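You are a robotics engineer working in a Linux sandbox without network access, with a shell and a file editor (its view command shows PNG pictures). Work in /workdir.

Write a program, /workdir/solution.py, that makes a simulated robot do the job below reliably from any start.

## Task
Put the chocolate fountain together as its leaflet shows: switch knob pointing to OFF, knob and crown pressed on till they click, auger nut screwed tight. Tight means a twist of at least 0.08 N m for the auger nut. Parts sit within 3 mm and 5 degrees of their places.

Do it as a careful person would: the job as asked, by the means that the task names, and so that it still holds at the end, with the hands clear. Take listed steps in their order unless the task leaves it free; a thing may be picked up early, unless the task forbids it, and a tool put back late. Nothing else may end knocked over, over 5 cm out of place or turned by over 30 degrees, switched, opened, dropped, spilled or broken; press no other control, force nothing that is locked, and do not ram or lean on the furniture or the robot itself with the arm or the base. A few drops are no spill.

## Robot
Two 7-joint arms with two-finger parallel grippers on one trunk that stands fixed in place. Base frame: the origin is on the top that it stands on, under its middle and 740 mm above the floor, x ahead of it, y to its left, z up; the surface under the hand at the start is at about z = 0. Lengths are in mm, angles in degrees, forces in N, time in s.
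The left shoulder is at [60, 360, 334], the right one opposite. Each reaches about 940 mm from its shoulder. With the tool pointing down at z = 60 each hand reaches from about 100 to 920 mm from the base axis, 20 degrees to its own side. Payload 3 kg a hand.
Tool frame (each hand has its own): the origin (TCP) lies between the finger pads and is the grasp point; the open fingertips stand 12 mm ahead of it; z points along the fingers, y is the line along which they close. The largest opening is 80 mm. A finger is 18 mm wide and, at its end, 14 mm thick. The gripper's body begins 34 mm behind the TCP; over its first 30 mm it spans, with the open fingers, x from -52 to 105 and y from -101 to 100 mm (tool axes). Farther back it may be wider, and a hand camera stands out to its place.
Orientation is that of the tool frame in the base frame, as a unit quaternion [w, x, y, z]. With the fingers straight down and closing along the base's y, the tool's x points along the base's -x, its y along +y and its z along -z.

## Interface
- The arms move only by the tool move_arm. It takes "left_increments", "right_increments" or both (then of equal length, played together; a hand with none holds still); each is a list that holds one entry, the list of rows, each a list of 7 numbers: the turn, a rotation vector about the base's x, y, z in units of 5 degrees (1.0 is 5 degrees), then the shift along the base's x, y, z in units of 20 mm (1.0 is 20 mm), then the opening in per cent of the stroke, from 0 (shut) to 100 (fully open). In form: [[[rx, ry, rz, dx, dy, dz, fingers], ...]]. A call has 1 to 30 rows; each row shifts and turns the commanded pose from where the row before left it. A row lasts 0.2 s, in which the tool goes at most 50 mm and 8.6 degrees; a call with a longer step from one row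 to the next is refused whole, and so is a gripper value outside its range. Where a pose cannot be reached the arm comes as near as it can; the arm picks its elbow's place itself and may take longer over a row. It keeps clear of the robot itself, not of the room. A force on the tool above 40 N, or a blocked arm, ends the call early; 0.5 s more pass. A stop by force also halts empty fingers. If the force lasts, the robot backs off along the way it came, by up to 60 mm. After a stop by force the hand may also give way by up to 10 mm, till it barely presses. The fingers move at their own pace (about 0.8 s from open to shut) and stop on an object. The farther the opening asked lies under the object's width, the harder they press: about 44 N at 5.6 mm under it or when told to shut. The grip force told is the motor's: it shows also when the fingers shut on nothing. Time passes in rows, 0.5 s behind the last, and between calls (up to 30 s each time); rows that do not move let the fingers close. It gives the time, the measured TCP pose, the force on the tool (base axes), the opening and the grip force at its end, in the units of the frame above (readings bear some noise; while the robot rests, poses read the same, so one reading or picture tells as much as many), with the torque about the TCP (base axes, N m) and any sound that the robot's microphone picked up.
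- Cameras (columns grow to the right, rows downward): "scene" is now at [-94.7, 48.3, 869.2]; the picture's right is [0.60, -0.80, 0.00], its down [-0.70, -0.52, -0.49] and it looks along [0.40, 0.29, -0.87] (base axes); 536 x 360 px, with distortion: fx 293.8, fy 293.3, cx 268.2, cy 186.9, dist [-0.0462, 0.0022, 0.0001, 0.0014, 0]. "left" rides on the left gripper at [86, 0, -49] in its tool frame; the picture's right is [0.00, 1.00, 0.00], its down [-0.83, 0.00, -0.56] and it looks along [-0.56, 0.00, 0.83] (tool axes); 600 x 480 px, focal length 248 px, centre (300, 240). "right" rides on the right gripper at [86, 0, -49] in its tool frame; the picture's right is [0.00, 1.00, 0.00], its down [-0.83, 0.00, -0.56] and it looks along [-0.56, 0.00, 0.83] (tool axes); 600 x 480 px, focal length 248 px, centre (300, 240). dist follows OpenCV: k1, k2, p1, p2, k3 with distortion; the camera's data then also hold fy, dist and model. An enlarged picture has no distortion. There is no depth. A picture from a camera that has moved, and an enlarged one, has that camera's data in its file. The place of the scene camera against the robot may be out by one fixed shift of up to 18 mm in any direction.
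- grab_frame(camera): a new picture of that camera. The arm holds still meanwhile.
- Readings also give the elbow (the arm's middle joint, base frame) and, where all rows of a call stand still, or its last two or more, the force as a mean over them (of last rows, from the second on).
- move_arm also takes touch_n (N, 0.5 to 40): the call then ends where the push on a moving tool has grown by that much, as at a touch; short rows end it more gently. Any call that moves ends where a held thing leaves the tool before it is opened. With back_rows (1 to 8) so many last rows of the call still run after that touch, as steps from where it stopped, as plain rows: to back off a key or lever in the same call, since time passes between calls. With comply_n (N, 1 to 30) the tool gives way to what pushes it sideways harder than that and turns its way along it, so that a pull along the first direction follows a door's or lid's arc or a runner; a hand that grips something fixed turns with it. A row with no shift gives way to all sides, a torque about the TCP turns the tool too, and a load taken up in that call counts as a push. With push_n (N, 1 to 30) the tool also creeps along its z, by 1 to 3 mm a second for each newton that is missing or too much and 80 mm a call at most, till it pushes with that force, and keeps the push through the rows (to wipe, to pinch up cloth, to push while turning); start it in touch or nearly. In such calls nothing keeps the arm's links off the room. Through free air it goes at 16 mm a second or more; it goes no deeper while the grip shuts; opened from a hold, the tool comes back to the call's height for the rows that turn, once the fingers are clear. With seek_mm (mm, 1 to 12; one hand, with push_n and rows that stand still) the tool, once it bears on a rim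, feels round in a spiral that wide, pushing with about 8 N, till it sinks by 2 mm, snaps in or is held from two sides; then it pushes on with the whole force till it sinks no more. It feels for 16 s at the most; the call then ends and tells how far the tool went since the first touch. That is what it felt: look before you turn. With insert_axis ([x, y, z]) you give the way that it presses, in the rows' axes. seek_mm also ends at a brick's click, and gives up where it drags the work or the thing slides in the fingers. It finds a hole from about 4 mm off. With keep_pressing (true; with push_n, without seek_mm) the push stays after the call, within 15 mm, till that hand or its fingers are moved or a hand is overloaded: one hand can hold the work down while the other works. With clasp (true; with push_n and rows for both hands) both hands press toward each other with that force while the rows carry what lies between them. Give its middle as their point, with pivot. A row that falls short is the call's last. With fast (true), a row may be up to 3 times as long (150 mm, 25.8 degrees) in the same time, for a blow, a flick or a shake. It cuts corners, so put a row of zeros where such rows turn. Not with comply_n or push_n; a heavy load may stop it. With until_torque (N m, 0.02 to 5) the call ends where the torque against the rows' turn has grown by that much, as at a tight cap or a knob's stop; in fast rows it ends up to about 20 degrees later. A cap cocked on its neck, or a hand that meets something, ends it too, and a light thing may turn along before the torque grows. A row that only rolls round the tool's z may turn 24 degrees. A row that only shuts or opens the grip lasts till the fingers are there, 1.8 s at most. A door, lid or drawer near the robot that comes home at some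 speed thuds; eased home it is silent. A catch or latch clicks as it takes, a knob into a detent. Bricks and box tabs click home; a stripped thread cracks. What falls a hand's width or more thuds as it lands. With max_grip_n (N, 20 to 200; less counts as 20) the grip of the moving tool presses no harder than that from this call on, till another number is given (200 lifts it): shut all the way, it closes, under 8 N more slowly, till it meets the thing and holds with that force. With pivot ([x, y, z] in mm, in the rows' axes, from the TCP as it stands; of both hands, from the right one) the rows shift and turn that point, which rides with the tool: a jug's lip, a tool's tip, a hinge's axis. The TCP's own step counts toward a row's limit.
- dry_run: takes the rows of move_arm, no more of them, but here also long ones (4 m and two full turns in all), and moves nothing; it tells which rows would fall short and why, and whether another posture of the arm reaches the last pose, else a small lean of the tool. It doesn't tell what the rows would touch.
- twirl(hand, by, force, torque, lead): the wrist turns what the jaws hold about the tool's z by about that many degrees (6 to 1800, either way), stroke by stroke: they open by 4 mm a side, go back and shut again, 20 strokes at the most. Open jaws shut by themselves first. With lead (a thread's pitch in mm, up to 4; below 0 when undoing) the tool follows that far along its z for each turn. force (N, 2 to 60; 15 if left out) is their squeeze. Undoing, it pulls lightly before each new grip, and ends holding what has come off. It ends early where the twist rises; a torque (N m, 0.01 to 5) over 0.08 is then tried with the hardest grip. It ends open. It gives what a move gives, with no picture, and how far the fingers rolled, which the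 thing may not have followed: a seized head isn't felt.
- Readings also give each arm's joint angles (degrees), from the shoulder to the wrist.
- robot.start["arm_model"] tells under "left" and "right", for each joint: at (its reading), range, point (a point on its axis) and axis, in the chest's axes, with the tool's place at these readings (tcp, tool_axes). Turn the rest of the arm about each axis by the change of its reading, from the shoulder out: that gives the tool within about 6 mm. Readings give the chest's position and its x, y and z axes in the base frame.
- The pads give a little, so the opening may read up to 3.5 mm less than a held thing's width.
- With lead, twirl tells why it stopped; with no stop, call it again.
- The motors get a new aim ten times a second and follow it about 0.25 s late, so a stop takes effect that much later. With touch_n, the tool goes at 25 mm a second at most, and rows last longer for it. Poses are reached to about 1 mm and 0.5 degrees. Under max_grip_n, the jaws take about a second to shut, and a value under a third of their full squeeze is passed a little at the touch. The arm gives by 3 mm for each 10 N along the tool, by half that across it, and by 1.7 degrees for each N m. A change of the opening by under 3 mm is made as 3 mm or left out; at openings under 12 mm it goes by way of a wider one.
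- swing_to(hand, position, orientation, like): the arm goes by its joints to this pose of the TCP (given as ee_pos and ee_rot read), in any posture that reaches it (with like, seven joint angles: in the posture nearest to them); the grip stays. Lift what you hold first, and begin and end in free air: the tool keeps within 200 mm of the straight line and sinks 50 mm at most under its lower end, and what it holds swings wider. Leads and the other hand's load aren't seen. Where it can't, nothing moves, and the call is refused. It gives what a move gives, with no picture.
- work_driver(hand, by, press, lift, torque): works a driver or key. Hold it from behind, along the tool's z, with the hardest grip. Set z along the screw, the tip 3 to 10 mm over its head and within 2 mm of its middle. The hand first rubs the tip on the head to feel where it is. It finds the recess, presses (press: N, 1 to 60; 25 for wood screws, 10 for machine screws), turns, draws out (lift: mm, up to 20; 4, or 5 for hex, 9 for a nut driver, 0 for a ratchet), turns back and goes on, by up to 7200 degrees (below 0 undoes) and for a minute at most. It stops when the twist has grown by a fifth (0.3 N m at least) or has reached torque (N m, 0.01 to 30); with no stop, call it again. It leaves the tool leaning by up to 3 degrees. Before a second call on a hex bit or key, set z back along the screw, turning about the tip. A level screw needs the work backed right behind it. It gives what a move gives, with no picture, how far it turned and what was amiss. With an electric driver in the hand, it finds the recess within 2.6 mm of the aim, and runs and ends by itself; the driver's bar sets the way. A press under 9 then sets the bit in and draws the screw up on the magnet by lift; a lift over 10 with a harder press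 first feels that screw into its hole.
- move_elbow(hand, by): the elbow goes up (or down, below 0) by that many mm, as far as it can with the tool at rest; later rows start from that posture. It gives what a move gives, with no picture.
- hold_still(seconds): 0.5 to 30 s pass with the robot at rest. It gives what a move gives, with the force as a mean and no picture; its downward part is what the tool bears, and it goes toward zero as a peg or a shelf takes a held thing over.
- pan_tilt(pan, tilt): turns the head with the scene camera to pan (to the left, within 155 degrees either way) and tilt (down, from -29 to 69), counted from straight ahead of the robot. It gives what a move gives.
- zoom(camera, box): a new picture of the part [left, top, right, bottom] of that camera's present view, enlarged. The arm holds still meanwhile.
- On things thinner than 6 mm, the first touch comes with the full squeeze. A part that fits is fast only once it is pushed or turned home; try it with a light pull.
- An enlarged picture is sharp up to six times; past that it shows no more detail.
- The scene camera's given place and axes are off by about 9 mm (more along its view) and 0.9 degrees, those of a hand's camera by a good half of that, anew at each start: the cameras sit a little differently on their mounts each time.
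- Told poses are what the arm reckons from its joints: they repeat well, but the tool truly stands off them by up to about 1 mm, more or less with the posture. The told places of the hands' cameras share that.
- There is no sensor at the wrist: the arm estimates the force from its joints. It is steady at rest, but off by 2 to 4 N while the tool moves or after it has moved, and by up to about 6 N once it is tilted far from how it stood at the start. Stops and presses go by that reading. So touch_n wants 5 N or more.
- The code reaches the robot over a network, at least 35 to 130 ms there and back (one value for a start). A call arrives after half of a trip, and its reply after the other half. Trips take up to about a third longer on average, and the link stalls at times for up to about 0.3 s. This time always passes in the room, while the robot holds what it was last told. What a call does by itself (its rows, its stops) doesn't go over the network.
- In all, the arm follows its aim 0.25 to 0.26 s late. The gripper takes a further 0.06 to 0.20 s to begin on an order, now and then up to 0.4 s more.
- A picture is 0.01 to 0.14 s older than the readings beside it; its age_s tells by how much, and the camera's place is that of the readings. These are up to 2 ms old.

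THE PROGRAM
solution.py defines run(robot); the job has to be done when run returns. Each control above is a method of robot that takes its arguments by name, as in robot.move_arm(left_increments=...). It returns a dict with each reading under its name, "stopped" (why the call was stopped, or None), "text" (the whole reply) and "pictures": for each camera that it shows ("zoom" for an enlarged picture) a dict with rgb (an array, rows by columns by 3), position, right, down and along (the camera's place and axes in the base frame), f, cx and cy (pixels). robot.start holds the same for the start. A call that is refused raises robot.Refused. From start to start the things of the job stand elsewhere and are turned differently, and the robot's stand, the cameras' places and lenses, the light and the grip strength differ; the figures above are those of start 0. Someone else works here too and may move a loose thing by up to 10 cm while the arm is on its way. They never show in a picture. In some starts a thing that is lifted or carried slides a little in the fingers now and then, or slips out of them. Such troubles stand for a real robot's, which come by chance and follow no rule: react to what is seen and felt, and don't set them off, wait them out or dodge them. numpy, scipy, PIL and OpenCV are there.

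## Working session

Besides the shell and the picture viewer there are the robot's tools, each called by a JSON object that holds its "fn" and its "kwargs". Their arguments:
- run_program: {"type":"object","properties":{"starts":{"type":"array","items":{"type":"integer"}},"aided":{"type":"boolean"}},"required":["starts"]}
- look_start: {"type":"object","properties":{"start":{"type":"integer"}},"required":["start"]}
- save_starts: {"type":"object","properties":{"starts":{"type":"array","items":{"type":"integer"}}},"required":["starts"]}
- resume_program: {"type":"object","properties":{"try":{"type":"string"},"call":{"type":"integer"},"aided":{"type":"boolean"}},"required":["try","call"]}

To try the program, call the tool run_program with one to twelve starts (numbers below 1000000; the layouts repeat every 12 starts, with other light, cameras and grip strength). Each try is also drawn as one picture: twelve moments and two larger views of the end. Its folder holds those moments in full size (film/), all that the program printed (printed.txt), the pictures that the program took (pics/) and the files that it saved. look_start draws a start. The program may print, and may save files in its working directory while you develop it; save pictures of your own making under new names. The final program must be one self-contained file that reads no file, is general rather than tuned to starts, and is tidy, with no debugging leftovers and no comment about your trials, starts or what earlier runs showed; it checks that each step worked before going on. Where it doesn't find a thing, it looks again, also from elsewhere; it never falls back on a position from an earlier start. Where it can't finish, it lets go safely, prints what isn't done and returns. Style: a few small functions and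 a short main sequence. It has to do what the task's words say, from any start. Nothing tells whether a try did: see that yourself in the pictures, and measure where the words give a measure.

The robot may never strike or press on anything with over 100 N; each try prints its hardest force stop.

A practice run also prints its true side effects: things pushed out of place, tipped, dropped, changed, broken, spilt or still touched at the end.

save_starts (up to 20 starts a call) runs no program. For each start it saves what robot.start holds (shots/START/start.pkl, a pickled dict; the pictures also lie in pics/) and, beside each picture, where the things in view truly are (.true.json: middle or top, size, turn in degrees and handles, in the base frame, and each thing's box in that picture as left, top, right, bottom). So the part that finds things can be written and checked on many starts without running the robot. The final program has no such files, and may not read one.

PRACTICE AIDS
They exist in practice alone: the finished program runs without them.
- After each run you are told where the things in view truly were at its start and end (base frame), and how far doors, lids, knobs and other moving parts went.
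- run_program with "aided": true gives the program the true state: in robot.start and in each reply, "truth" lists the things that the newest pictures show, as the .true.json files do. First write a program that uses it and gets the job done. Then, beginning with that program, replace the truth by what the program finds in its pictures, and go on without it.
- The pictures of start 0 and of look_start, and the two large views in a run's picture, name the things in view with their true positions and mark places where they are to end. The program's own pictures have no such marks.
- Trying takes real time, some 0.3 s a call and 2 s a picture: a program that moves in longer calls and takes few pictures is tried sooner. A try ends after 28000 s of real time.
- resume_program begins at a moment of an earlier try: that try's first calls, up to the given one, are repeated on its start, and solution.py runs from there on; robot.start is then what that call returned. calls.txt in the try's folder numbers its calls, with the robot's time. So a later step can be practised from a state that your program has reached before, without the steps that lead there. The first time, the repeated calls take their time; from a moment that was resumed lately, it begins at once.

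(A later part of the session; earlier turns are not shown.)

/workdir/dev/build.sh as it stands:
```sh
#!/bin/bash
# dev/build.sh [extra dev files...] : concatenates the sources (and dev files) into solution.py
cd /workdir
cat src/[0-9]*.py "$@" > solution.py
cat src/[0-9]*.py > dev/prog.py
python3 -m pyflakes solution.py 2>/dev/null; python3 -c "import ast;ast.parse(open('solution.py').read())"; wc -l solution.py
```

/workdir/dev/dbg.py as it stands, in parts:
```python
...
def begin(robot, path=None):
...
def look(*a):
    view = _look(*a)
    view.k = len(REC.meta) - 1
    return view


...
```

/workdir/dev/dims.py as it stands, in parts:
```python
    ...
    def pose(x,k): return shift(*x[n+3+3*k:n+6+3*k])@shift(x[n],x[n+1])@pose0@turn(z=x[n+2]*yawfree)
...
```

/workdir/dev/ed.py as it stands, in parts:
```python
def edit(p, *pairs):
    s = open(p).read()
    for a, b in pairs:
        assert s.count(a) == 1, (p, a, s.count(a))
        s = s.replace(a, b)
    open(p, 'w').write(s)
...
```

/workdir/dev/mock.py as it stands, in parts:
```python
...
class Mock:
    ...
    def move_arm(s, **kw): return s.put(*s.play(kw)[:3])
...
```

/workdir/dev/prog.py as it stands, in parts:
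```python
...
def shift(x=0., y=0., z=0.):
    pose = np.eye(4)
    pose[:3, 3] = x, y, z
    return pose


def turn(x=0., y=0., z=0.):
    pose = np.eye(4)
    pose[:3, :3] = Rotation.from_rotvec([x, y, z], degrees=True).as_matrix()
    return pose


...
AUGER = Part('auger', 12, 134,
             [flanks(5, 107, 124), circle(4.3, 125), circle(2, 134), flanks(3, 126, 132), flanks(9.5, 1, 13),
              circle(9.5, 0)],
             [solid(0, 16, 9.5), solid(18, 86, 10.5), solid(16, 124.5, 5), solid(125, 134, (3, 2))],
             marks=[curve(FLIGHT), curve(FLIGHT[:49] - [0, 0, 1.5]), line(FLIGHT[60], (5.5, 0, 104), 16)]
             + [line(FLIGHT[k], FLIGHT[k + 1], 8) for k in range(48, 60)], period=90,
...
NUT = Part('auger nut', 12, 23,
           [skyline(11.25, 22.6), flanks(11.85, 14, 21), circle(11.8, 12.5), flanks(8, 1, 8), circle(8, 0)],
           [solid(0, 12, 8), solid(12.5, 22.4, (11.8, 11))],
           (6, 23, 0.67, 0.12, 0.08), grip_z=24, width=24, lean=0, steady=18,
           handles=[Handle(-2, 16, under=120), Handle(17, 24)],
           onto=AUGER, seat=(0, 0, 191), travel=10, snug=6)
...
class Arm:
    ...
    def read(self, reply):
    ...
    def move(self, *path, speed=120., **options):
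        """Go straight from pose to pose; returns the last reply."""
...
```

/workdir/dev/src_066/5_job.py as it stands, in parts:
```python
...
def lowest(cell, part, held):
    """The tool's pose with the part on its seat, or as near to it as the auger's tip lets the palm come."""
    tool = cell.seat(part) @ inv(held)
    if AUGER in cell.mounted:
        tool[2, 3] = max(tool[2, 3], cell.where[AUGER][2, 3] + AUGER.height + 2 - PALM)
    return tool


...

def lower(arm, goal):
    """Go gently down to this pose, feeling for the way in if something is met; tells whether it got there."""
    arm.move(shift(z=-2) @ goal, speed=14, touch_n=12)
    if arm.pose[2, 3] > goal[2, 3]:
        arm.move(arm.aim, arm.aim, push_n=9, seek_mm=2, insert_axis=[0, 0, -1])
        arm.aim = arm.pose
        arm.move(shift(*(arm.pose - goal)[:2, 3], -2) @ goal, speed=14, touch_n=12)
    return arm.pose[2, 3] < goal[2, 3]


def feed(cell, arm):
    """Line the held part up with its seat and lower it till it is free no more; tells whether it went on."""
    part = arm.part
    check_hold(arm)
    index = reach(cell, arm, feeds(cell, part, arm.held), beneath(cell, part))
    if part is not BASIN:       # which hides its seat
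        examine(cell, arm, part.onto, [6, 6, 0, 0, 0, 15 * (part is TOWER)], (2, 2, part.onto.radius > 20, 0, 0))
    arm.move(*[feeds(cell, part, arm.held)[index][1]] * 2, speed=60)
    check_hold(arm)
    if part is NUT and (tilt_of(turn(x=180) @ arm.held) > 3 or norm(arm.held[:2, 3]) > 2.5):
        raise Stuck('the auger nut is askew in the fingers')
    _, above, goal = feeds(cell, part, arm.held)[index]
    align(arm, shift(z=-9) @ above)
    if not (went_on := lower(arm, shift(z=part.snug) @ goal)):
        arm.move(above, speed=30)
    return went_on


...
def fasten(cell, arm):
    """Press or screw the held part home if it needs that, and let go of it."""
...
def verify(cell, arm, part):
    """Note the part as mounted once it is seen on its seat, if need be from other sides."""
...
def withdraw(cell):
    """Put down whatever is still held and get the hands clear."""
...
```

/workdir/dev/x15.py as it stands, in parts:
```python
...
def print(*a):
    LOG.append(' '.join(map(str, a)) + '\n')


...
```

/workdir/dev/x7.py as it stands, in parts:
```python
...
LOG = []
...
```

View /workdir/dev/s58.png

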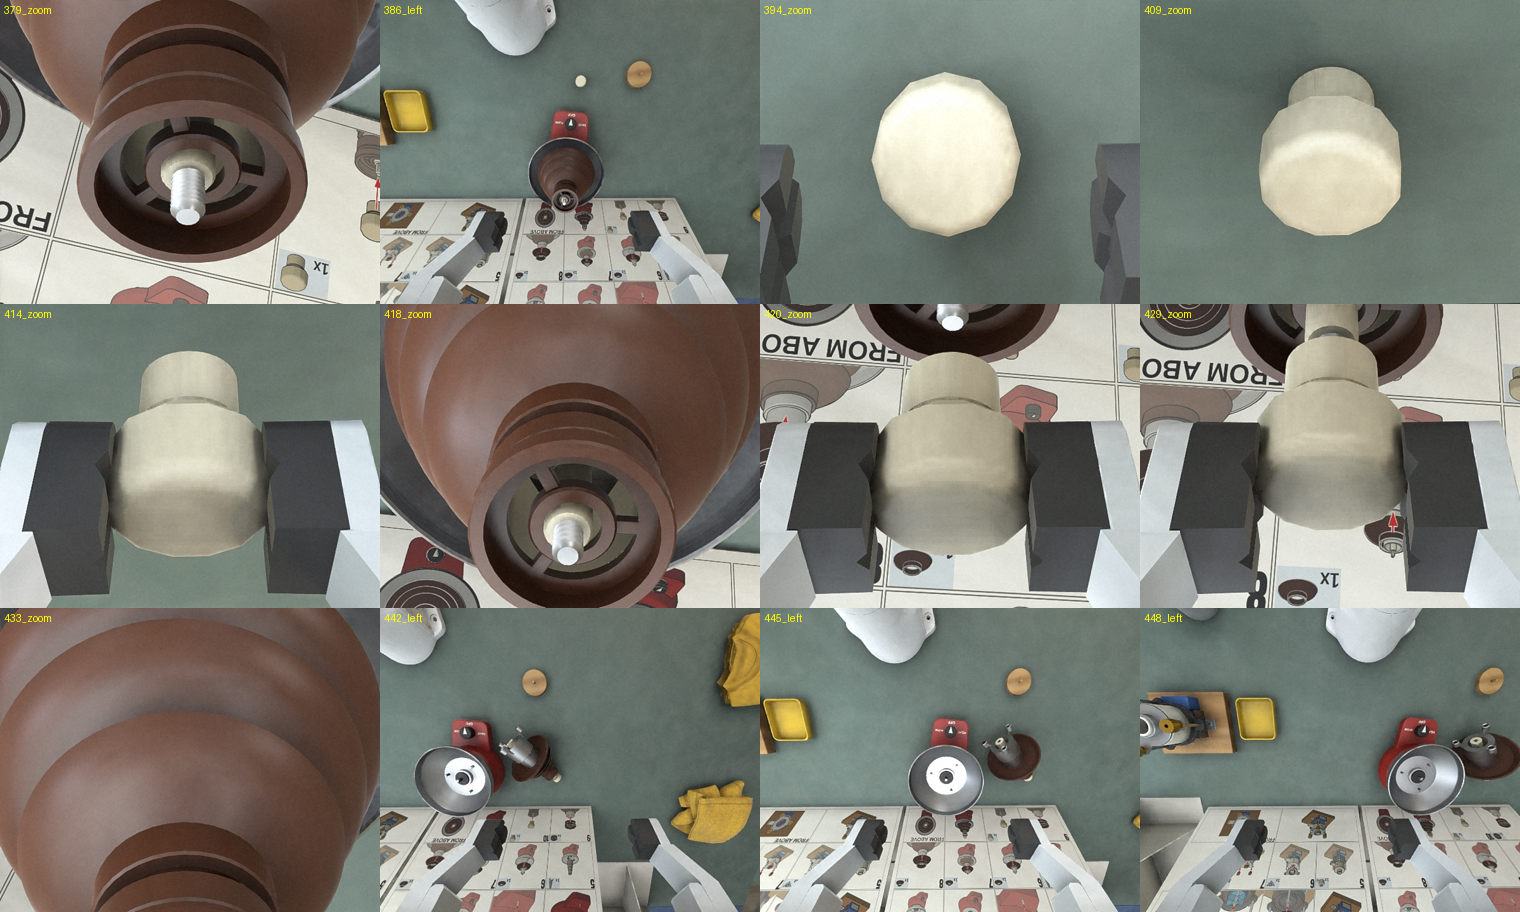

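```bash
cd /workdir && cp solution.py dev/solution_069.py && cat dev/dbg.py dev/x7.py dev/log.sh && cat dev/resume.txt dev/ck.txt | head -5 && dev/build.sh dev/dbg.py dev/x7.py
```

```text
# ================================================================ development hooks
import pickle, time, traceback, os
np.set_printoptions(precision=2, suppress=True, linewidth=190)


class Rec:
    """Counts calls, remembers truth and picture metadata."""

    quiet = False

    def __init__(s, robot, n=0):
        s.real, s.n, s.start, s.Refused, s.T, s.meta, s.last, s.t = robot, n, robot.start, robot.Refused, {}, [], robot.start, 0
        s.note(robot.start)

    def note(s, rep):
        t = rep.get('truth') or []
        for thing in (t['things'] if isinstance(t, dict) else t):
            s.T[thing['name']] = thing
        s.t = rep.get('t', s.t)

    def __getattr__(s, name):
        def call(**kw):
            try:
                rep = getattr(s.real, name)(**kw)
            except s.Refused as e:
                if not s.quiet: print(f'[{s.n}] {name} REFUSED {e}', np.round(kw.get('position', [])), np.round(kw.get('like', [])))
                raise
            s.n += 1
            s.note(rep)
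            if name == 'dry_run' and 'short' in rep['text']:
                print(rep['text'][:400])
            if 'left_ee_pos' in rep:
                s.last = rep
            if rep.get('pictures'):
                s.meta.append(dict(n=s.n, side=kw.get('camera'), key=list(rep['pictures'])[0], truth=rep.get('truth'),
                                   gap={k: s.last[k + '_finger_gap'] for k in ('left', 'right')}))
            extra = {k: v for k, v in rep.items() if k not in s.start and k not in ('truth', 'pictures', 'taken')
                     and not any(w in k for w in ('mean force', 'joints allow', 'of its own', 'times', 'stops so far'))}
            if name != 'dry_run' and (rep.get('stopped') or extra or name == 'twirl'):
                extra = {k: v for k, v in extra.items() if not k.startswith('stopped')}
                print(f'[{s.n}] t={s.t} {name} stopped={str(rep.get("stopped")).replace("the force on the tool changed by as much as was asked", "TOUCH").split("; the commanded")[0]} z={rep.get("left_ee_pos")} F={rep.get("left_wrist_force")} gap={rep.get("left_finger_gap")} {extra}')
            return rep
        return call


def true_pose(rec, part):
    t = rec.T[{'base': 'fountain base', 'basin': 'steel basin'}.get(part.name, part.name)]
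    x, y, z = t['centre']
    if part is BASE:
        return shift(x, y) @ turn(z=t['yaw'] - 90) @ shift(-27.5)
    return shift(x, y, t['foot_top_z'][0]) @ turn(z=t['yaw'] - 90) @ shift(9. * (part is TOWER))


REC = None
_fit = fit
FITS = []


def fit(views, part, pose, ranges, leeway, scene, pivot=np.eye(4)):
    t0, view = time.time(), views[0]
    out, share = _fit(views, part, pose, ranges, leeway, scene, pivot)
    if QUIET: return out, share
    d, r = difference(pose, out)
    FITS.append(dict(k=len(REC.meta) - 1, part=part.name, pose=pose, out=out, ranges=ranges, leeway=leeway, pivot=pivot,
                     scene={p.name: v for p, v in scene.items()}, camera=view.camera, tool=view.tool, share=share))
    if view.focal > 249 or pivot[2, 2] < 0:
        inhand = pivot[2, 2] < 0
        h = inv(view.tool) @ out
        print(f'[{REC.n}] t={REC.t} fit#{len(FITS) - 1} {part.name}{" HELD" if inhand else ""} at {out[:3, 3]} yaw {yaw_of(out):.1f} tilt {tilt_of(out):.1f} '
              f'moved {d} {r} share {share:.2f} ({time.time() - t0:.1f}s)')
    return out, share


_reach = reach


_route = route
GOAL = [None]
ALL_REACH = False


def route(cell, arm, goal):
    GOAL[0] = goal
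    way = _route(cell, arm, goal)
    if way is None:
        print('   no route to', goal.round())
    return way


def reach(cell, arm, options, ignore=(), bias=0.):
    t0 = time.time()
    i = _reach(cell, arm, options, ignore, bias)
    d, r = difference(arm.aim, arm.pose)
    if len(options[0]) > 1 or ALL_REACH:
        print(f'[{REC.n}] t={REC.t} reach {arm.pose[:3, 3].round()} lean {180 - tilt_of(arm.pose):.0f} q {arm.joints.round()} plan-q {(GOAL[0] - arm.joints).round()} err {norm(d):.1f}/{norm(r):.1f} ({time.time() - t0:.1f}s)')
    return i


BY_NAME = {p.name: p for p in list(globals().values()) if isinstance(p, Part)}


def checkpoint(cell, tag):
    arms = {a.side: {k: (v.name if isinstance(v, Part) else v) for k, v in vars(a).items() if k != 'robot'} for a in (cell.left, cell.right)}
    start = {k: v for k, v in REC.start.items() if k != 'truth'}
    state = dict(arms=arms, where={p.name: v for p, v in cell.where.items()}, mounted=[p.name for p in cell.mounted],
                 views=[{k: (x.astype(np.float16) if getattr(x, 'ndim', 0) == 3 else x) for k, x in vars(v).items() if k not in ('distances', 'image')} | dict(image=np.zeros((480, 600), bool)) for v in cell.views], start=start, T=REC.T, n=REC.n)
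    pickle.dump(state, open(f'ck_{tag}.pkl', 'wb'))
    print(f'=== checkpoint {tag} after call {REC.n} t={REC.t}')


def begin(robot, path=None):
    global REC
    REC = Rec(robot)
    if path is None:
        return Cell(REC)
    state = pickle.load(open(path, 'rb'))
    REC.start, REC.T, REC.n = state['start'], state['T'], state['n']
    cell = Cell(REC)
    for a in (cell.left, cell.right):
        vars(a).update(state['arms'][a.side])
        a.part = BY_NAME.get(a.part)
    cell.where = {BY_NAME[k]: v for k, v in state['where'].items()}
    cell.mounted = [BY_NAME[k] for k in state['mounted']]
    for v in state['views']:
        view = View.__new__(View)
        vars(view).update({k: (x.astype(np.float32) if getattr(x, 'ndim', 0) == 3 else x) for k, x in v.items()})
        cell.views.append(view)
    return cell


def finish(cell):
    print('t', REC.t, 'calls', REC.n)
    pickle.dump(dict(meta=REC.meta, fits=FITS, searches=SEARCHES, mount={a.side: a.mount for a in (cell.left, cell.right)},
                     cal={a.side: a.correction for a in (cell.left, cell.right)}), open('meta.pkl', 'wb'))


def tell(part):
    t = REC.T.get({'base': 'fountain base', 'basin': 'steel basin'}.get(part.name, part.name))
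    if t: print('TRUE', part.name, t['centre'], t['foot_top_z'], 'yaw', t['yaw'], 'tilt', t['tilt'])


_feed = feed
CKS = True


def feed(cell, arm):
    if CKS: checkpoint(cell, arm.part.name.replace(' ', '_') + '_held')
    ok = _feed(cell, arm)
    print('   fed' if ok else 'Trouble: BLOCKED', arm.part.name, (arm.pose @ arm.held - cell.seat(arm.part))[:3, 3], arm.force)
    if CKS and arm.part in (CROWN, NUT): checkpoint(cell, arm.part.name.replace(' ', '_') + '_fed')
    return ok


_verify = verify


def verify(cell, arm, part):
    try:
        _verify(cell, arm, part)
    finally:
        tell(part)
    checkpoint(cell, part.name.replace(' ', '_') + '_done')


_find = find


def find(cell, arm, wanted):
    try:
        _find(cell, arm, wanted)
    finally:
        tell(wanted)
        print('   survey:', {p.name: cell.where[p][:2, 3].round().astype(int).tolist() for p in (BASE, wanted) if p in cell.where}, 'missing', [p.name for p in STEPS if p not in cell.where])


QUIET = False
_any, _new = any_way_up, newcomers
SEARCHES = []


def any_way_up(views, part, point, scene):
    global QUIET
    t0, QUIET = time.time(), True
    pose, share = _any(views, part, point, scene)
    QUIET = False
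    SEARCHES.append(dict(kind='close', k=len(REC.meta) - len(views), n=len(views), part=part.name, point=point, scene={p.name: v for p, v in scene.items()}, out=pose, share=share))
    print(f'[{REC.n}] t={REC.t} any_way_up {part.name} from {point} middle {(pose @ shift(z=part.height / 2))[:3, 3]} axis {pose[:3, 2]} tilt {tilt_of(pose):.0f} share {share:.2f} ({time.time() - t0:.0f}s)')
    tell(part)
    return pose, share


def newcomers(cell, part):
    SEARCHES.append(dict(kind='wide', k=len(REC.meta) - 3, before=[v.k for v in cell.before], now=[v.k for v in cell.views], part=part.name, scene={p.name: v for p, v in cell.where.items()}))
    tell(part)
    return _new(cell, part)


_look = look


def look(*a):
    view = _look(*a)
    view.k = len(REC.meta) - 1
    return view


def align(arm, pose):
    errors = []
    for _ in range(4):
        arm.move(pose, pose, speed=30)
        errors.append(round(float(norm(((arm.pose - pose) @ arm.held)[:2, 3])), 2))
        if errors[-1] < 0.45:
            break
    print('   align', arm.part.name, errors)


_run, _Cell = run, Cell


def run(robot):
    global Cell
    cell = begin(robot)
    Cell = lambda robot: cell
    try:
        _run(robot)
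    except Exception:
        traceback.print_exc()
    finish(cell)
    open('log.txt', 'w').write(''.join(LOG))
    sys.stdout.write(''.join(l for l in LOG if l.startswith(('Trouble', 'Not done', 't ')))[-600:])


import sys
LOG = []


def print(*a):
    LOG.append(' '.join(map(str, a)) + '\n')
#!/bin/bash
# compact view of a run's prints
d=$(ls -d /workdir/runs/$1* | head -1)
cat $d/log.txt $d/printed.txt 2>/dev/null | grep -v "^left\|^right\|^chest\|^head" | grep -v "${2:-reach \[\|=== check}" | cut -c1-200
042_start72 tower dropped 0
/workdir/runs/034_start2/ck_basin_done.pkl
1754 solution.py
```

{"fn": "run_program", "kwargs": {"starts": [58215], "aided": true}}

```text
start 58215: the program ran to its end; ended at 761 s after 418 calls; force stops 0; side effects: none; picture: runs/070_start58215/film.png
truly, at the start (base frame, mm): fountain base middle [357.0, 477.0, 40.0], turned -96.0 degrees; steel basin middle [385.0, 690.0, 22.0], turned -65.0 degrees; auger middle [174.0, 642.0, 79.0], turned -59.0 degrees; tower middle [133.0, 739.0, 65.0], turned -3.0 degrees; large tier middle [400.0, 310.0, 13.0], turned -90.0 degrees; medium tier middle [215.0, 317.0, 13.0], turned -82.0 degrees; small tier middle [310.0, 195.0, 12.0], turned -90.0 degrees; switch knob middle [100.0, 240.0, 9.0], turned 0.0 degrees; crown middle [439.0, 185.0, 9.0], turned -76.0 degrees; auger nut middle [189.0, 508.0, 12.0], turned -119.0 degrees; pump leaflet middle [589.0, 140.0, 133.0], turned -90.0 degrees; prize wheel leaflet middle [675.0, -187.0, 133.0], turned 0.0 degrees; thumb nut middle [309.0, -76.0, 123.0], turned -90.0 degrees; drying stand middle [174.0, 642.0, 12.0], turned -79.0 degrees; thumb nut middle [265.0, 1.0, 123.0], turned -90.0 degrees; clamp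 ring middle [265.0, -39.0, 116.0], turned -90.0 degrees
truly, at the end (base frame, mm): fountain base middle [357.0, 477.0, 40.0], turned -96.0 degrees; steel basin middle [385.0, 474.0, 74.0], turned -96.0 degrees; auger middle [385.0, 474.0, 133.0], turned -95.0 degrees; tower middle [392.0, 474.0, 120.0], turned -96.0 degrees; large tier middle [384.0, 475.0, 108.0], turned -92.0 degrees; medium tier middle [384.0, 474.0, 135.0], turned -90.0 degrees; small tier middle [384.0, 475.0, 159.0], turned -30.0 degrees; switch knob middle [283.0, 485.0, 35.0], turned -96.0 degrees; crown middle [384.0, 474.0, 185.0], turned -51.0 degrees; auger nut middle [385.0, 474.0, 203.0], turned 144.0 degrees; thumb nut middle [309.0, -76.0, 123.0], turned -90.0 degrees; drying stand middle [174.0, 642.0, 12.0], turned -79.0 degrees; thumb nut middle [221.0, -76.0, 123.0], turned -90.0 degrees; clamp ring middle [265.0, -39.0, 116.0], turned -90.0 degrees; pump housing middle [265.0, -67.0, 97.0], turned -90.0 degrees; lock cap middle [265.0, -50.0, 94.0], turned -90.0 degrees
Trouble: the large tier slipped out of the fingers.
t 760.8 calls 418
```

```bash
cd /workdir && grep -A14 "fit.*auger at" runs/070_start58215/log.txt | tail -19 | cut -c1-230; echo; grep -h "auger nut \[" runs/06[16]*/log.txt runs/05[0-9]*/log.txt | grep -E "fed|BLOCKED|align" | paste - - | cut -c1-150 | tail -45; cat > solution.py <<'E'
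def run(robot):
    print({k: v for k, v in robot.start.items() if k.startswith('left') or k in ('t', 'stopped')})
    print(robot.start['text'][:600])
    t = robot.grab_frame(camera='left')['truth']
    for thing in (t['things'] if isinstance(t, dict) else t):
        if thing['name'] in ('auger', 'auger nut', 'crown', 'tower'):
            print(thing['name'], thing['centre'], thing['foot_top_z'], thing['tilt'])
E
```

```text
[199] t=281.0 fit#77 tower HELD at [130.63 728.3   48.84] yaw 27.2 tilt 0.3 moved [ 0.51 -1.59  0.05] [-0.28 -0.02 -0.03] share 0.89 (0.3s)
[199] t=281.0 fit#78 tower HELD at [130.66 728.35  48.83] yaw 27.1 tilt 0.3 moved [ 0.54 -1.54  0.04] [-0.27 -0.04 -0.11] share 0.88 (0.1s)
[201] t=285.9 reach [439. 468. 356.] lean 1 q [-25. -29.   8. 144.   4.  64. -25.] plan-q [ 6.  0. -6. -0. -3.  0.  2.] err 0.5/0.2 (5.8s)
[202] t=285.9 fit#79 basin at [382.64 473.09  51.29] yaw 174.4 tilt 0.0 moved [-0.5  -0.53 -0.71] [0.   0.   0.01] share 0.99 (0.2s)
[204] t=288.4 fit#80 tower HELD at [383.13 474.06 213.35] yaw -65.4 tilt 0.3 moved [ 0.03  0.06 -0.08] [0.02 0.05 0.15] share 0.89 (0.2s)
--
[405] t=598.4 fit#147 auger at [383.14 473.5   66.  ] yaw -96.0 tilt 0.0 moved [-0.16 -0.27  0.  ] [0. 0. 0.] share 0.90 (0.0s)
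[407] t=600.1 fit#148 auger nut HELD at [383.51 473.68 212.63] yaw -94.0 tilt 1.9 moved [ 0.28  0.02 -0.16] [ 0.95 -1.55  1.76] share 0.91 (0.1s)
[407] t=600.1 fit#149 auger nut HELD at [383.18 473.57 212.76] yaw -95.8 tilt 0.1 moved [-0.05 -0.09 -0.03] [-0.22  0.   -0.  ] share 0.93 (0.0s)
   align auger nut [0.38]
   fed auger nut [-0.18  0.52  6.66] [-0.1 -0.8  0.4]
=== checkpoint auger_nut_fed after call 409 t=602.9
[410] t=604.7 move_arm stopped=stopped in row 5 (left hand): TOUCH z=[385.0, 475.5, 220.7] F=[-0.7, -1.4, 0.0] gap=22.1 {}
[411] t=670.0 twirl stopped=None z=[384.2, 475.9, 220.7] F=[-2.0, -1.9, -0.9] gap=35.9 {'fingers rolled': 1120.0, 'strokes': 7}
[412] t=748.4 twirl stopped=the twist at the wrist rose to the torque asked for z=[384.7, 475.8, 220.4] F=[-0.6, -1.3, 0.6] gap=34.2 {'fingers rolled': 1040.0, 'strokes': 8}
[415] t=750.8 fit#150 auger nut at [383.22 474.24 191.51] yaw 102.1 tilt 0.0 moved [0.08 0.74 0.51] [0. 0. 0.] share 0.94 (0.0s)
TRUE auger nut [385.0, 474.0, 203.0] [191.0, 215.0] yaw 144.0 tilt 0
=== checkpoint auger_nut_done after call 415 t=750.8
t 760.8 calls 418

   align auger nut [0.89, 0.82, 0.36]	   fed auger nut [-0.07 -0.14  6.96] [0.3 0.3 2.2]
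   align auger nut [0.46, 0.51, 0.26]	   fed auger nut [0.05 0.24 6.46] [-1.   0.  -0.9]
   align auger nut [0.22]	   fed auger nut [-0.21 -0.07  6.85] [ 1.4 -1.5 -1. ]
   align auger nut [0.28]	   fed auger nut [-0.13 -0.05  7.18] [1.1 0.5 0.5]
   align auger nut [0.46, 0.37]	   fed auger nut [0.03 0.47 6.82] [-1.1  0.8  1.3]
   align auger nut [0.22]	   fed auger nut [ 0.22 -0.14  6.84] [ 0.3 -1.7 -0.9]
   align auger nut [0.76, 0.52, 0.59, 0.66]	   fed auger nut [ 0.12 -0.01  6.54] [0.3 0.4 0.7]
   align auger nut [0.19]	   fed auger nut [0.16 0.33 7.09] [ 0.4 -0.3 -1.1]
   align auger nut [0.29]	   fed auger nut [-0.39 -0.14  6.03] [ 0.3 -0.2  0.2]
   align auger nut [0.43]	   fed auger nut [-0.32  0.29  6.61] [ 2.2 -0.9  1.1]
   align auger nut [0.23]	   fed auger nut [0.19 0.2  6.62] [-1.5 -0.9  1.2]
   align auger nut [0.32]	   fed auger nut [ 0.67 -0.    7.27] [-1.1 -1.2 -0.1]
   align auger nut [0.51, 0.45, 0.3]	   fed auger nut [0.26 0.1  6.5 ] [-0.4  1.5  0.8]
   align auger nut [0.18]	   fed auger nut [0.07 0.02 6.94] [ 1.2 -0.6  1.9]
   align auger nut [0.48, 0.48, 0.44]	   fed auger nut [ 0.05 -0.14  6.72] [-0.1  1.1  2.2]
   align auger nut [0.42]	   fed auger nut [-0.18  0.04  6.25] [-2.3  0.2 -1.4]
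   align auger nut [0.34]	   fed auger nut [0.15 0.14 7.4 ] [ 0.6 -0.3  1.9]
   align auger nut [0.44]	   fed auger nut [-0.76 -0.23  6.67] [ 0.   0.9 -0.1]
   align auger nut [0.13]	   fed auger nut [-0.26 -0.19  6.53] [ 0.7 -0.4 -1. ]
   align auger nut [0.41]	   fed auger nut [0.13 0.6  7.56] [-1.1 -0.5  2.1]
   align auger nut [0.74, 0.74, 0.82, 0.5]	   fed auger nut [0.8  0.15 6.91] [0.2 0.3 1.6]
   align auger nut [0.46, 0.37]	   fed auger nut [-0.31  0.2   7.4 ] [-0.1 -0.2 -0.5]
   fed auger nut [-0.11 -0.2   7.29] [ 1.4  1.7 -0.7]	   fed auger nut [0.12 0.01 6.95] [-0.9 -0.1  0.6]
   fed auger nut [0.38 0.46 7.32] [-1.1  0.9  1.1]	   fed auger nut [ 0.64 -0.04  8.17] [ 0.5 -1.8  2.3]
   fed auger nut [ 0.51 -0.06  6.88] [ 0.3 -0.2 -0.8]	   fed auger nut [ 0.19 -0.37  7.22] [-0.4  1.  -1. ]
   fed auger nut [0.02 0.11 6.75] [-2.   0.   0.5]	   fed auger nut [0.25 0.14 6.78] [0.7 0.2 0.4]
   fed auger nut [-0.06 -0.22  7.03] [-2.6  0.4  2.9]	   fed auger nut [-0.55 -0.06  7.18] [-2.2 -0.3  1.4]
   fed auger nut [ 0.3  -0.25  7.09] [-1.8 -0.6 -0.2]	   fed auger nut [-0.45  0.23  6.94] [ 0.  -0.9  1.7]
   align auger nut [0.12]	   fed auger nut [0.22 0.07 7.02] [-1.1  0.8  0.7]
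   align auger nut [0.39, 0.39, 0.39, 0.39]	   fed auger nut [0.11 0.38 6.3 ] [-0.7 -0.2  0.1]
   align auger nut [0.09]	   fed auger nut [-0.01  0.04  7.57] [1.2 2.3 1.1]
   align auger nut [0.94, 0.27]	   fed auger nut [0.02 0.28 6.49] [-0.6  3.2  0.2]
   align auger nut [0.33]	   fed auger nut [0.35 0.22 7.03] [ 0.2 -1.4 -0.5]
   align auger nut [0.38, 0.38, 0.41, 0.28]	   fed auger nut [0.43 0.13 6.12] [ 0.  -1.6 -2.7]
   align auger nut [0.15]	   fed auger nut [-0.09 -0.1   6.56] [0.9 0.3 0.8]
   align auger nut [0.2]	   fed auger nut [0.45 0.01 6.64] [2.2 1.5 0.4]
   align auger nut [0.36, 0.44, 0.92, 0.44]	   fed auger nut [-0.55  0.26  6.19] [0.6 0.3 0.9]
   align auger nut [0.05]	   fed auger nut [ 0.05 -0.12  6.72] [ 0.7  0.1 -0.2]
   align auger nut [0.25]	   fed auger nut [-0.07 -0.31  7.21] [-0.8  0.6  0.3]
   align auger nut [0.31]	   fed auger nut [0.34 0.09 6.47] [ 0.9 -1.5  1.5]
   align auger nut [0.42]	   fed auger nut [-0.58  0.14  6.62] [ 0.1 -0.8  0. ]
   align auger nut [0.4]	   fed auger nut [0.45 0.21 7.14] [0.6 0.1 0.6]
   align auger nut [0.2]	   fed auger nut [-0.16  0.52  7.  ] [-0.1 -0.2  1.8]
   align auger nut [0.3]	   fed auger nut [ 0.59 -0.23  6.83] [1.  0.1 0.5]
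   align auger nut [0.53, 0.53, 0.53, 0.73]	   fed auger nut [-0.29 -0.09  6.38] [ 0.2 -0.6  1.1]
```

{"fn": "resume_program", "kwargs": {"try": "069_start58215", "call": 381, "aided": true}}

```text
start 58215: the program ran to its end; ended at 556 s after 1 calls; force stops 0; side effects: cf nut is still touched; picture: runs/071_start58215/film.png
truly, at the start (base frame, mm): fountain base middle [357.0, 477.0, 40.0], turned -96.0 degrees; steel basin middle [385.0, 690.0, 22.0], turned -65.0 degrees; auger middle [174.0, 642.0, 79.0], turned -59.0 degrees; tower middle [133.0, 739.0, 65.0], turned -3.0 degrees; large tier middle [400.0, 310.0, 13.0], turned -90.0 degrees; medium tier middle [215.0, 317.0, 13.0], turned -82.0 degrees; small tier middle [310.0, 195.0, 12.0], turned -90.0 degrees; switch knob middle [100.0, 240.0, 9.0], turned 0.0 degrees; crown middle [439.0, 185.0, 9.0], turned -76.0 degrees; auger nut middle [189.0, 508.0, 12.0], turned -119.0 degrees; pump leaflet middle [589.0, 140.0, 133.0], turned -90.0 degrees; prize wheel leaflet middle [675.0, -187.0, 133.0], turned 0.0 degrees; thumb nut middle [309.0, -76.0, 123.0], turned -90.0 degrees; drying stand middle [174.0, 642.0, 12.0], turned -79.0 degrees; thumb nut middle [265.0, 1.0, 123.0], turned -90.0 degrees; clamp ring middle [265.0, -39.0, 116.0], turned -90.0 degrees
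truly, at the end (base frame, mm): fountain base middle [357.0, 477.0, 40.0], turned -96.0 degrees; steel basin middle [385.0, 475.0, 74.0], turned -96.0 degrees; auger middle [385.0, 474.0, 133.0], turned -96.0 degrees; tower middle [393.0, 474.0, 120.0], turned -96.0 degrees; large tier middle [385.0, 475.0, 108.0], turned -92.0 degrees; medium tier middle [384.0, 475.0, 135.0], turned -87.0 degrees; small tier middle [385.0, 475.0, 159.0], turned -38.0 degrees; switch knob middle [283.0, 485.0, 35.0], turned -96.0 degrees; crown middle [385.0, 475.0, 185.0], turned -57.0 degrees; auger nut middle [386.0, 475.0, 209.0], turned 142.0 degrees; fountain leaflet middle [589.0, 570.0, 133.0], turned -90.0 degrees; thumb nut middle [309.0, -76.0, 123.0], turned -90.0 degrees; thumb nut middle [221.0, -76.0, 123.0], turned -90.0 degrees; clamp ring middle [265.0, -39.0, 116.0], turned -90.0 degrees; pump housing middle [265.0, -67.0, 97.0], turned -90.0 degrees; lock cap middle [265.0, -50.0, 94.0], turned -90.0 degrees
{'stopped': None, 't': 555.9, 'left_ee_pos': [385.3, 474.7, 224.0], 'left_ee_rot': [-0.01, -0.051, 0.999, 0.003], 'left_wrist_force': [-1.0, -2.8, 7.7], 'left_torque': [0.51, -0.05, 0.08], 'left_finger_gap': 21.4, 'left_grip_force': 41.9, 'left_joint angles': [3.6, -28.0, -25.0, 161.9, -16.8, 46.1, -0.8], 'left_elbow': [-20.1, 399.9, 647.8], "left joints allow a turn about the tool's z of": [240.0, -180.0]}
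t: 555.9
left_ee_pos: [385.3, 474.7, 224.0]
left_ee_rot: [-0.01, -0.051, 0.999, 0.003]
left_wrist_force: [-1.0, -2.8, 7.7]
left_torque: [0.51, -0.05, 0.08]
left_finger_gap: 21.4
left_grip_force: 41.9
left_joint angles: [3.6, -28.0, -25.0, 161.9, -16.8, 46.1, -0.8]
left_elbow: [-20.1, 399.9, 647.8]
right_ee_pos: [399.8, -259.3, 399.9]
right_ee_rot: [0.0, 0.002, 1.0, -0.002]
right_wrist_force: [-2.5, 0.3, -0.9]
right_torque: [0.15, -0.17, -0.03]
right_finger_gap: 80.0
right_grip_force: 0.2
right_joint angles: [22.1, -37.2, -4.5, 143.4, -3.1, 73.8, 19.6]
right_elbow: [-54.0, -413.0, 635.1]
left j
auger [385.0, 474.0, 133.0] [66.0, 200.0] 1
tower [393.0, 474.0, 120.0] [55.0, 185.0] 0
crown [385.0, 475.0, 185.0] [176.0, 194.0] 0
auger nut [386.0, 475.0, 209.0] [196.0, 221.0] 1
```

```bash
cd /workdir && cat > solution.py <<'E'
def run(robot):
    def tell(tag, rep):
        t = robot.grab_frame(camera='left')['truth']
        print(tag, rep['left_ee_pos'], rep['left_wrist_force'], rep['left_finger_gap'], rep.get('heard'), [(th['name'], th['centre'][2], th['yaw']) for th in (t['things'] if isinstance(t, dict) else t) if th['name'] in ('auger', 'auger nut')])
    def go(rz=0, dz=0, n=4):
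        return robot.move_arm(left_increments=[[[0, 0, rz / 5 / n, 0, 0, dz / 20 / n, 0]] * n])
    tell('start', robot.start)
    tell('up', go(dz=7)); tell('down', go(dz=-6))
    for a in (20, 25, 45, 45):
        tell(f'back {a}', go(rz=a, n=6)); tell('up', go(dz=6)); tell('down', go(dz=-6))
E
```

```text
(no output)
```

{"fn": "resume_program", "kwargs": {"try": "069_start58215", "call": 381, "aided": true}}

```text
start 58215: the program ran to its end; ended at 580 s after 29 calls; force stops 0; side effects: cf nut is still touched; picture: runs/072_start58215/film.png
truly, at the start (base frame, mm): fountain base middle [357.0, 477.0, 40.0], turned -96.0 degrees; steel basin middle [385.0, 690.0, 22.0], turned -65.0 degrees; auger middle [174.0, 642.0, 79.0], turned -59.0 degrees; tower middle [133.0, 739.0, 65.0], turned -3.0 degrees; large tier middle [400.0, 310.0, 13.0], turned -90.0 degrees; medium tier middle [215.0, 317.0, 13.0], turned -82.0 degrees; small tier middle [310.0, 195.0, 12.0], turned -90.0 degrees; switch knob middle [100.0, 240.0, 9.0], turned 0.0 degrees; crown middle [439.0, 185.0, 9.0], turned -76.0 degrees; auger nut middle [189.0, 508.0, 12.0], turned -119.0 degrees; pump leaflet middle [589.0, 140.0, 133.0], turned -90.0 degrees; prize wheel leaflet middle [675.0, -187.0, 133.0], turned 0.0 degrees; thumb nut middle [309.0, -76.0, 123.0], turned -90.0 degrees; drying stand middle [174.0, 642.0, 12.0], turned -79.0 degrees; thumb nut middle [265.0, 1.0, 123.0], turned -90.0 degrees; clamp ring middle [265.0, -39.0, 116.0], turned -90.0 degrees
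truly, at the end (base frame, mm): fountain base middle [357.0, 477.0, 40.0], turned -96.0 degrees; steel basin middle [385.0, 475.0, 74.0], turned -96.0 degrees; auger middle [385.0, 474.0, 133.0], turned -100.0 degrees; tower middle [393.0, 474.0, 120.0], turned -96.0 degrees; large tier middle [385.0, 476.0, 108.0], turned -92.0 degrees; medium tier middle [384.0, 475.0, 135.0], turned -87.0 degrees; small tier middle [385.0, 475.0, 159.0], turned -38.0 degrees; crown middle [385.0, 475.0, 185.0], turned -57.0 degrees; auger nut middle [386.0, 475.0, 209.0], turned -84.0 degrees; fountain leaflet middle [589.0, 570.0, 133.0], turned -90.0 degrees; thumb nut middle [309.0, -76.0, 123.0], turned -90.0 degrees; thumb nut middle [221.0, -76.0, 123.0], turned -90.0 degrees; clamp ring middle [265.0, -39.0, 116.0], turned -90.0 degrees; pump housing middle [265.0, -67.0, 97.0], turned -90.0 degrees; lock cap middle [265.0, -50.0, 94.0], turned -90.0 degrees; coin trap middle [265.0, -50.0, 86.0], turned -90.0 degrees
start [385.3, 474.7, 224.0] [-1.0, -2.8, 7.7] 21.4 None [('auger', 133.0, -96.0), ('auger nut', 209.0, 142.0)]
up [384.9, 474.9, 227.9] [-0.1, -2.4, -0.3] 21.4 None [('auger', 137.0, -96.0), ('auger nut', 213.0, 142.0)]
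down [385.1, 474.6, 223.9] [-1.4, -1.9, 4.4] 21.4 None [('auger', 133.0, -96.0), ('auger nut', 209.0, 142.0)]
back 20 [385.0, 474.2, 223.9] [-1.0, -2.1, 5.7] 21.4 None [('auger', 133.0, -79.0), ('auger nut', 209.0, 161.0)]
up [384.6, 474.3, 228.0] [0.4, -1.8, -1.1] 21.4 None [('auger', 133.0, -102.0), ('auger nut', 213.0, 161.0)]
down [385.1, 474.5, 224.1] [-1.0, -3.1, 2.8] 21.4 None [('auger', 133.0, -101.0), ('auger nut', 209.0, 161.0)]
back 25 [385.4, 474.5, 224.1] [-0.4, -1.8, 3.9] 21.4 None [('auger', 133.0, -101.0), ('auger nut', 209.0, -174.0)]
up [385.3, 473.9, 228.8] [-0.2, -1.9, -2.3] 21.4 None [('auger', 133.0, -101.0), ('auger nut', 213.0, -174.0)]
down [385.7, 474.5, 224.0] [-1.5, -1.8, 5.0] 21.4 None [('auger', 133.0, -101.0), ('auger nut', 209.0, -174.0)]
back 45 [385.5, 474.4, 224.0] [-0.7, -1.1, 3.8] 21.4 None [('auger', 133.0, -101.0), ('auger nut', 209.0, -129.0)]
up [385.4, 474.3, 228.3] [-0.9, -0.2, -2.3] 21.4 None [('auger', 133.0, -101.0), ('auger nut', 213.0, -129.0)]
down [386.0, 474.5, 223.9] [-2.3, -3.3, 5.1] 21.4 None [('auger', 133.0, -101.0), ('auger nut', 209.0, -129.0)]
back 45 [385.0, 474.0, 223.9] [-1.7, -2.3, 4.0] 21.4 None [('auger', 133.0, -100.0), ('auger nut', 209.0, -84.0)]
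up [384.7, 474.0, 228.1] [-2.1, -2.2, 0.0] 21.4 None [('auger', 133.0, -100.0), ('auger nut', 213.0, -84.0)]
down [385.3, 474.6, 224.0] [-1.3, -1.5, 5.8] 21.4 None [('auger', 133.0, -100.0), ('auger nut', 209.0, -84.0)]
```

```bash
cd /workdir && PYTHONPATH=dev python3 - <<'E'
from ed import *
edit('src/5_job.py',
('''def lower(arm, goal):
    """Go gently down to this pose, feeling for the way in if something is met; tells whether it got there."""
    arm.move(shift(z=-2) @ goal, speed=14, touch_n=12)
    if arm.pose[2, 3] > goal[2, 3]:
        arm.move(arm.aim, arm.aim, push_n=9, seek_mm=2, insert_axis=[0, 0, -1])
        arm.aim = arm.pose
        arm.move(shift(*(arm.pose - goal)[:2, 3], -2) @ goal, speed=14, touch_n=12)
    return arm.pose[2, 3] < goal[2, 3]
''', '''def lower(cell, arm, goal):
    """Go gently down to this pose, feeling for the way in if something is met; tells whether the part went on."""
    def way_left():
        return (arm.pose - lowest(cell, arm.part, arm.held))[2, 3] - arm.part.snug

    def went_on():
        return arm.clicked or way_left() < 3

    arm.move(shift(z=-2) @ goal, speed=14, touch_n=12)
    if not went_on():
        with suppress(Stuck):
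            check_hold(arm)         # it may only have slid in the fingers
    if not went_on():
        arm.move(arm.aim, arm.aim, push_n=9, seek_mm=2, insert_axis=[0, 0, -1])
        arm.aim = arm.pose
        arm.move(shift(z=min(0, 1 - way_left())) @ arm.aim, speed=14, touch_n=12)
    return went_on()


def lift_off(arm, z):
    """Raise the hand straight to this height; the nut is turned back first, as its thread may have caught."""
    free = arm.aim @ arm.held @ turn(z=45 * (arm.part is NUT)) @ inv(arm.held)
    arm.move(free, shift(z=z - free[2, 3]) @ free, speed=30)
'''),
('''    if not (went_on := lower(arm, shift(z=part.snug) @ goal)):
        arm.move(above, speed=30)
''', '''    if not (went_on := lower(cell, arm, shift(z=part.snug) @ goal)):
        lift_off(arm, above[2, 3])
'''))
E
cat > dev/x17.py <<'E'


MODE = 'remeasure'


def run(robot):
    global check_hold
    cell = begin(robot, '/workdir/runs/070_start58215/ck_auger_nut_fed.pkl')
    arm = cell.left
    for a in cell.left, cell.right:
        a.read(robot.start); a.aim = a.pose
    arm.aim = shift(z=-2) @ arm.pose
    arm.held[:2, 3] = 0
    print('held', arm.held[:3, 3])
    _check = check_hold
    try:
        if MODE == 'fallback':
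            check_hold = lambda arm: None
            arm.held = shift(z=-0.7) @ arm.held
        ok = lower(cell, arm, shift(z=2) @ arm.aim)
        check_hold = _check
        print('went on', ok, 'held', arm.held[:3, 3], arm.pose[:3, 3])
        if not ok:
            lift_off(arm, arm.pose[2, 3] + 13)
            look(arm); tell(AUGER); tell(NUT)
            print(any(feed(cell, arm) for _ in range(3)))
        fasten(cell, arm); verify(cell, arm, NUT); withdraw(cell)
    except Exception:
        traceback.print_exc()
    sys.stdout.write(''.join(l[:190].rstrip() + '\n' for l in LOG if 'reach' not in l and '===' not in l))
E
dev/build.sh dev/dbg.py dev/x7.py dev/x17.py
```

```text
1799 solution.py
```

{"fn": "resume_program", "kwargs": {"try": "069_start58215", "call": 381, "aided": true}}

```text
start 58215: the program ran to its end; ended at 718 s after 12 calls; force stops 0; side effects: none; picture: runs/073_start58215/film.png
truly, at the start (base frame, mm): fountain base middle [357.0, 477.0, 40.0], turned -96.0 degrees; steel basin middle [385.0, 690.0, 22.0], turned -65.0 degrees; auger middle [174.0, 642.0, 79.0], turned -59.0 degrees; tower middle [133.0, 739.0, 65.0], turned -3.0 degrees; large tier middle [400.0, 310.0, 13.0], turned -90.0 degrees; medium tier middle [215.0, 317.0, 13.0], turned -82.0 degrees; small tier middle [310.0, 195.0, 12.0], turned -90.0 degrees; switch knob middle [100.0, 240.0, 9.0], turned 0.0 degrees; crown middle [439.0, 185.0, 9.0], turned -76.0 degrees; auger nut middle [189.0, 508.0, 12.0], turned -119.0 degrees; pump leaflet middle [589.0, 140.0, 133.0], turned -90.0 degrees; prize wheel leaflet middle [675.0, -187.0, 133.0], turned 0.0 degrees; thumb nut middle [309.0, -76.0, 123.0], turned -90.0 degrees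; drying stand middle [174.0, 642.0, 12.0], turned -79.0 degrees; thumb nut middle [265.0, 1.0, 123.0], turned -90.0 degrees; clamp ring middle [265.0, -39.0, 116.0], turned -90.0 degrees
truly, at the end (base frame, mm): fountain base middle [357.0, 477.0, 40.0], turned -96.0 degrees; steel basin middle [385.0, 475.0, 74.0], turned -96.0 degrees; auger middle [385.0, 474.0, 133.0], turned -102.0 degrees; tower middle [393.0, 474.0, 120.0], turned -96.0 degrees; large tier middle [384.0, 476.0, 108.0], turned -92.0 degrees; medium tier middle [384.0, 475.0, 135.0], turned -87.0 degrees; small tier middle [384.0, 476.0, 159.0], turned -38.0 degrees; switch knob middle [283.0, 485.0, 35.0], turned -96.0 degrees; crown middle [385.0, 475.0, 185.0], turned -57.0 degrees; auger nut middle [385.0, 474.0, 203.0], turned 135.0 degrees; thumb nut middle [309.0, -76.0, 123.0], turned -90.0 degrees; thumb nut middle [221.0, -76.0, 123.0], turned -90.0 degrees; clamp ring middle [265.0, -39.0, 116.0], turned -90.0 degrees; pump housing middle [265.0, -67.0, 97.0], turned -90.0 degrees; lock cap middle [265.0, -50.0, 94.0], turned -90.0 degrees; coin trap middle [265.0, -50.0, 86.0], turned -90.0 degrees
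held [ 0.    0.   23.59]
[411] t=556.7 fit#0 auger nut HELD at [384.18 474.03 196.75] yaw -93.3 tilt 0.9 moved [-0.89 -0.85 -3.22] [-2.17  0.78  2.73] share 0.87 (0.1s)
[411] t=556.7 fit#1 auger nut HELD at [384.24 474.06 196.74] yaw -96.0 tilt 0.5 moved [-0.83 -0.82 -3.24] [-1.65  0.47  0.04] share 0.88 (0.1s)
went on True held [ 0.91 -0.78 26.82] [385.3 474.5 223.9]
[412] t=558.5 move_arm stopped=stopped in row 3 (left hand): TOUCH z=[385.5, 474.8, 224.1] F=[-0.5, -2.2, 1.4] gap=21.4 {}
[413] t=620.7 twirl stopped=None z=[385.3, 474.4, 222.4] F=[-1.9, -2.9, 1.6] gap=34.4 {'fingers rolled': 1120.0, 'strokes': 7}
[414] t=680.4 twirl stopped=None z=[383.8, 474.0, 220.7] F=[0.8, -1.6, -0.3] gap=34.4 {'fingers rolled': 900.0, 'strokes': 6}
[415] t=705.2 twirl stopped=the twist at the wrist rose to the torque asked for z=[383.4, 474.0, 220.8] F=[0.2, -3.0, -0.3] gap=34.2 {'fingers rolled': 143.0, 'strokes': 3}
[418] t=707.6 fit#2 auger nut at [383.27 473.95 191.17] yaw 101.7 tilt 0.0 moved [0.13 0.45 0.17] [0. 0. 0.] share 0.88 (0.1s)
TRUE auger nut [385.0, 474.0, 203.0] [191.0, 215.0] yaw 135.0 tilt 0
```

```bash
cd /workdir && sed -i "s/^MODE = 'remeasure'/MODE = 'fallback'/" dev/x17.py && dev/build.sh dev/dbg.py dev/x7.py dev/x17.py
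```

```text
1799 solution.py
```

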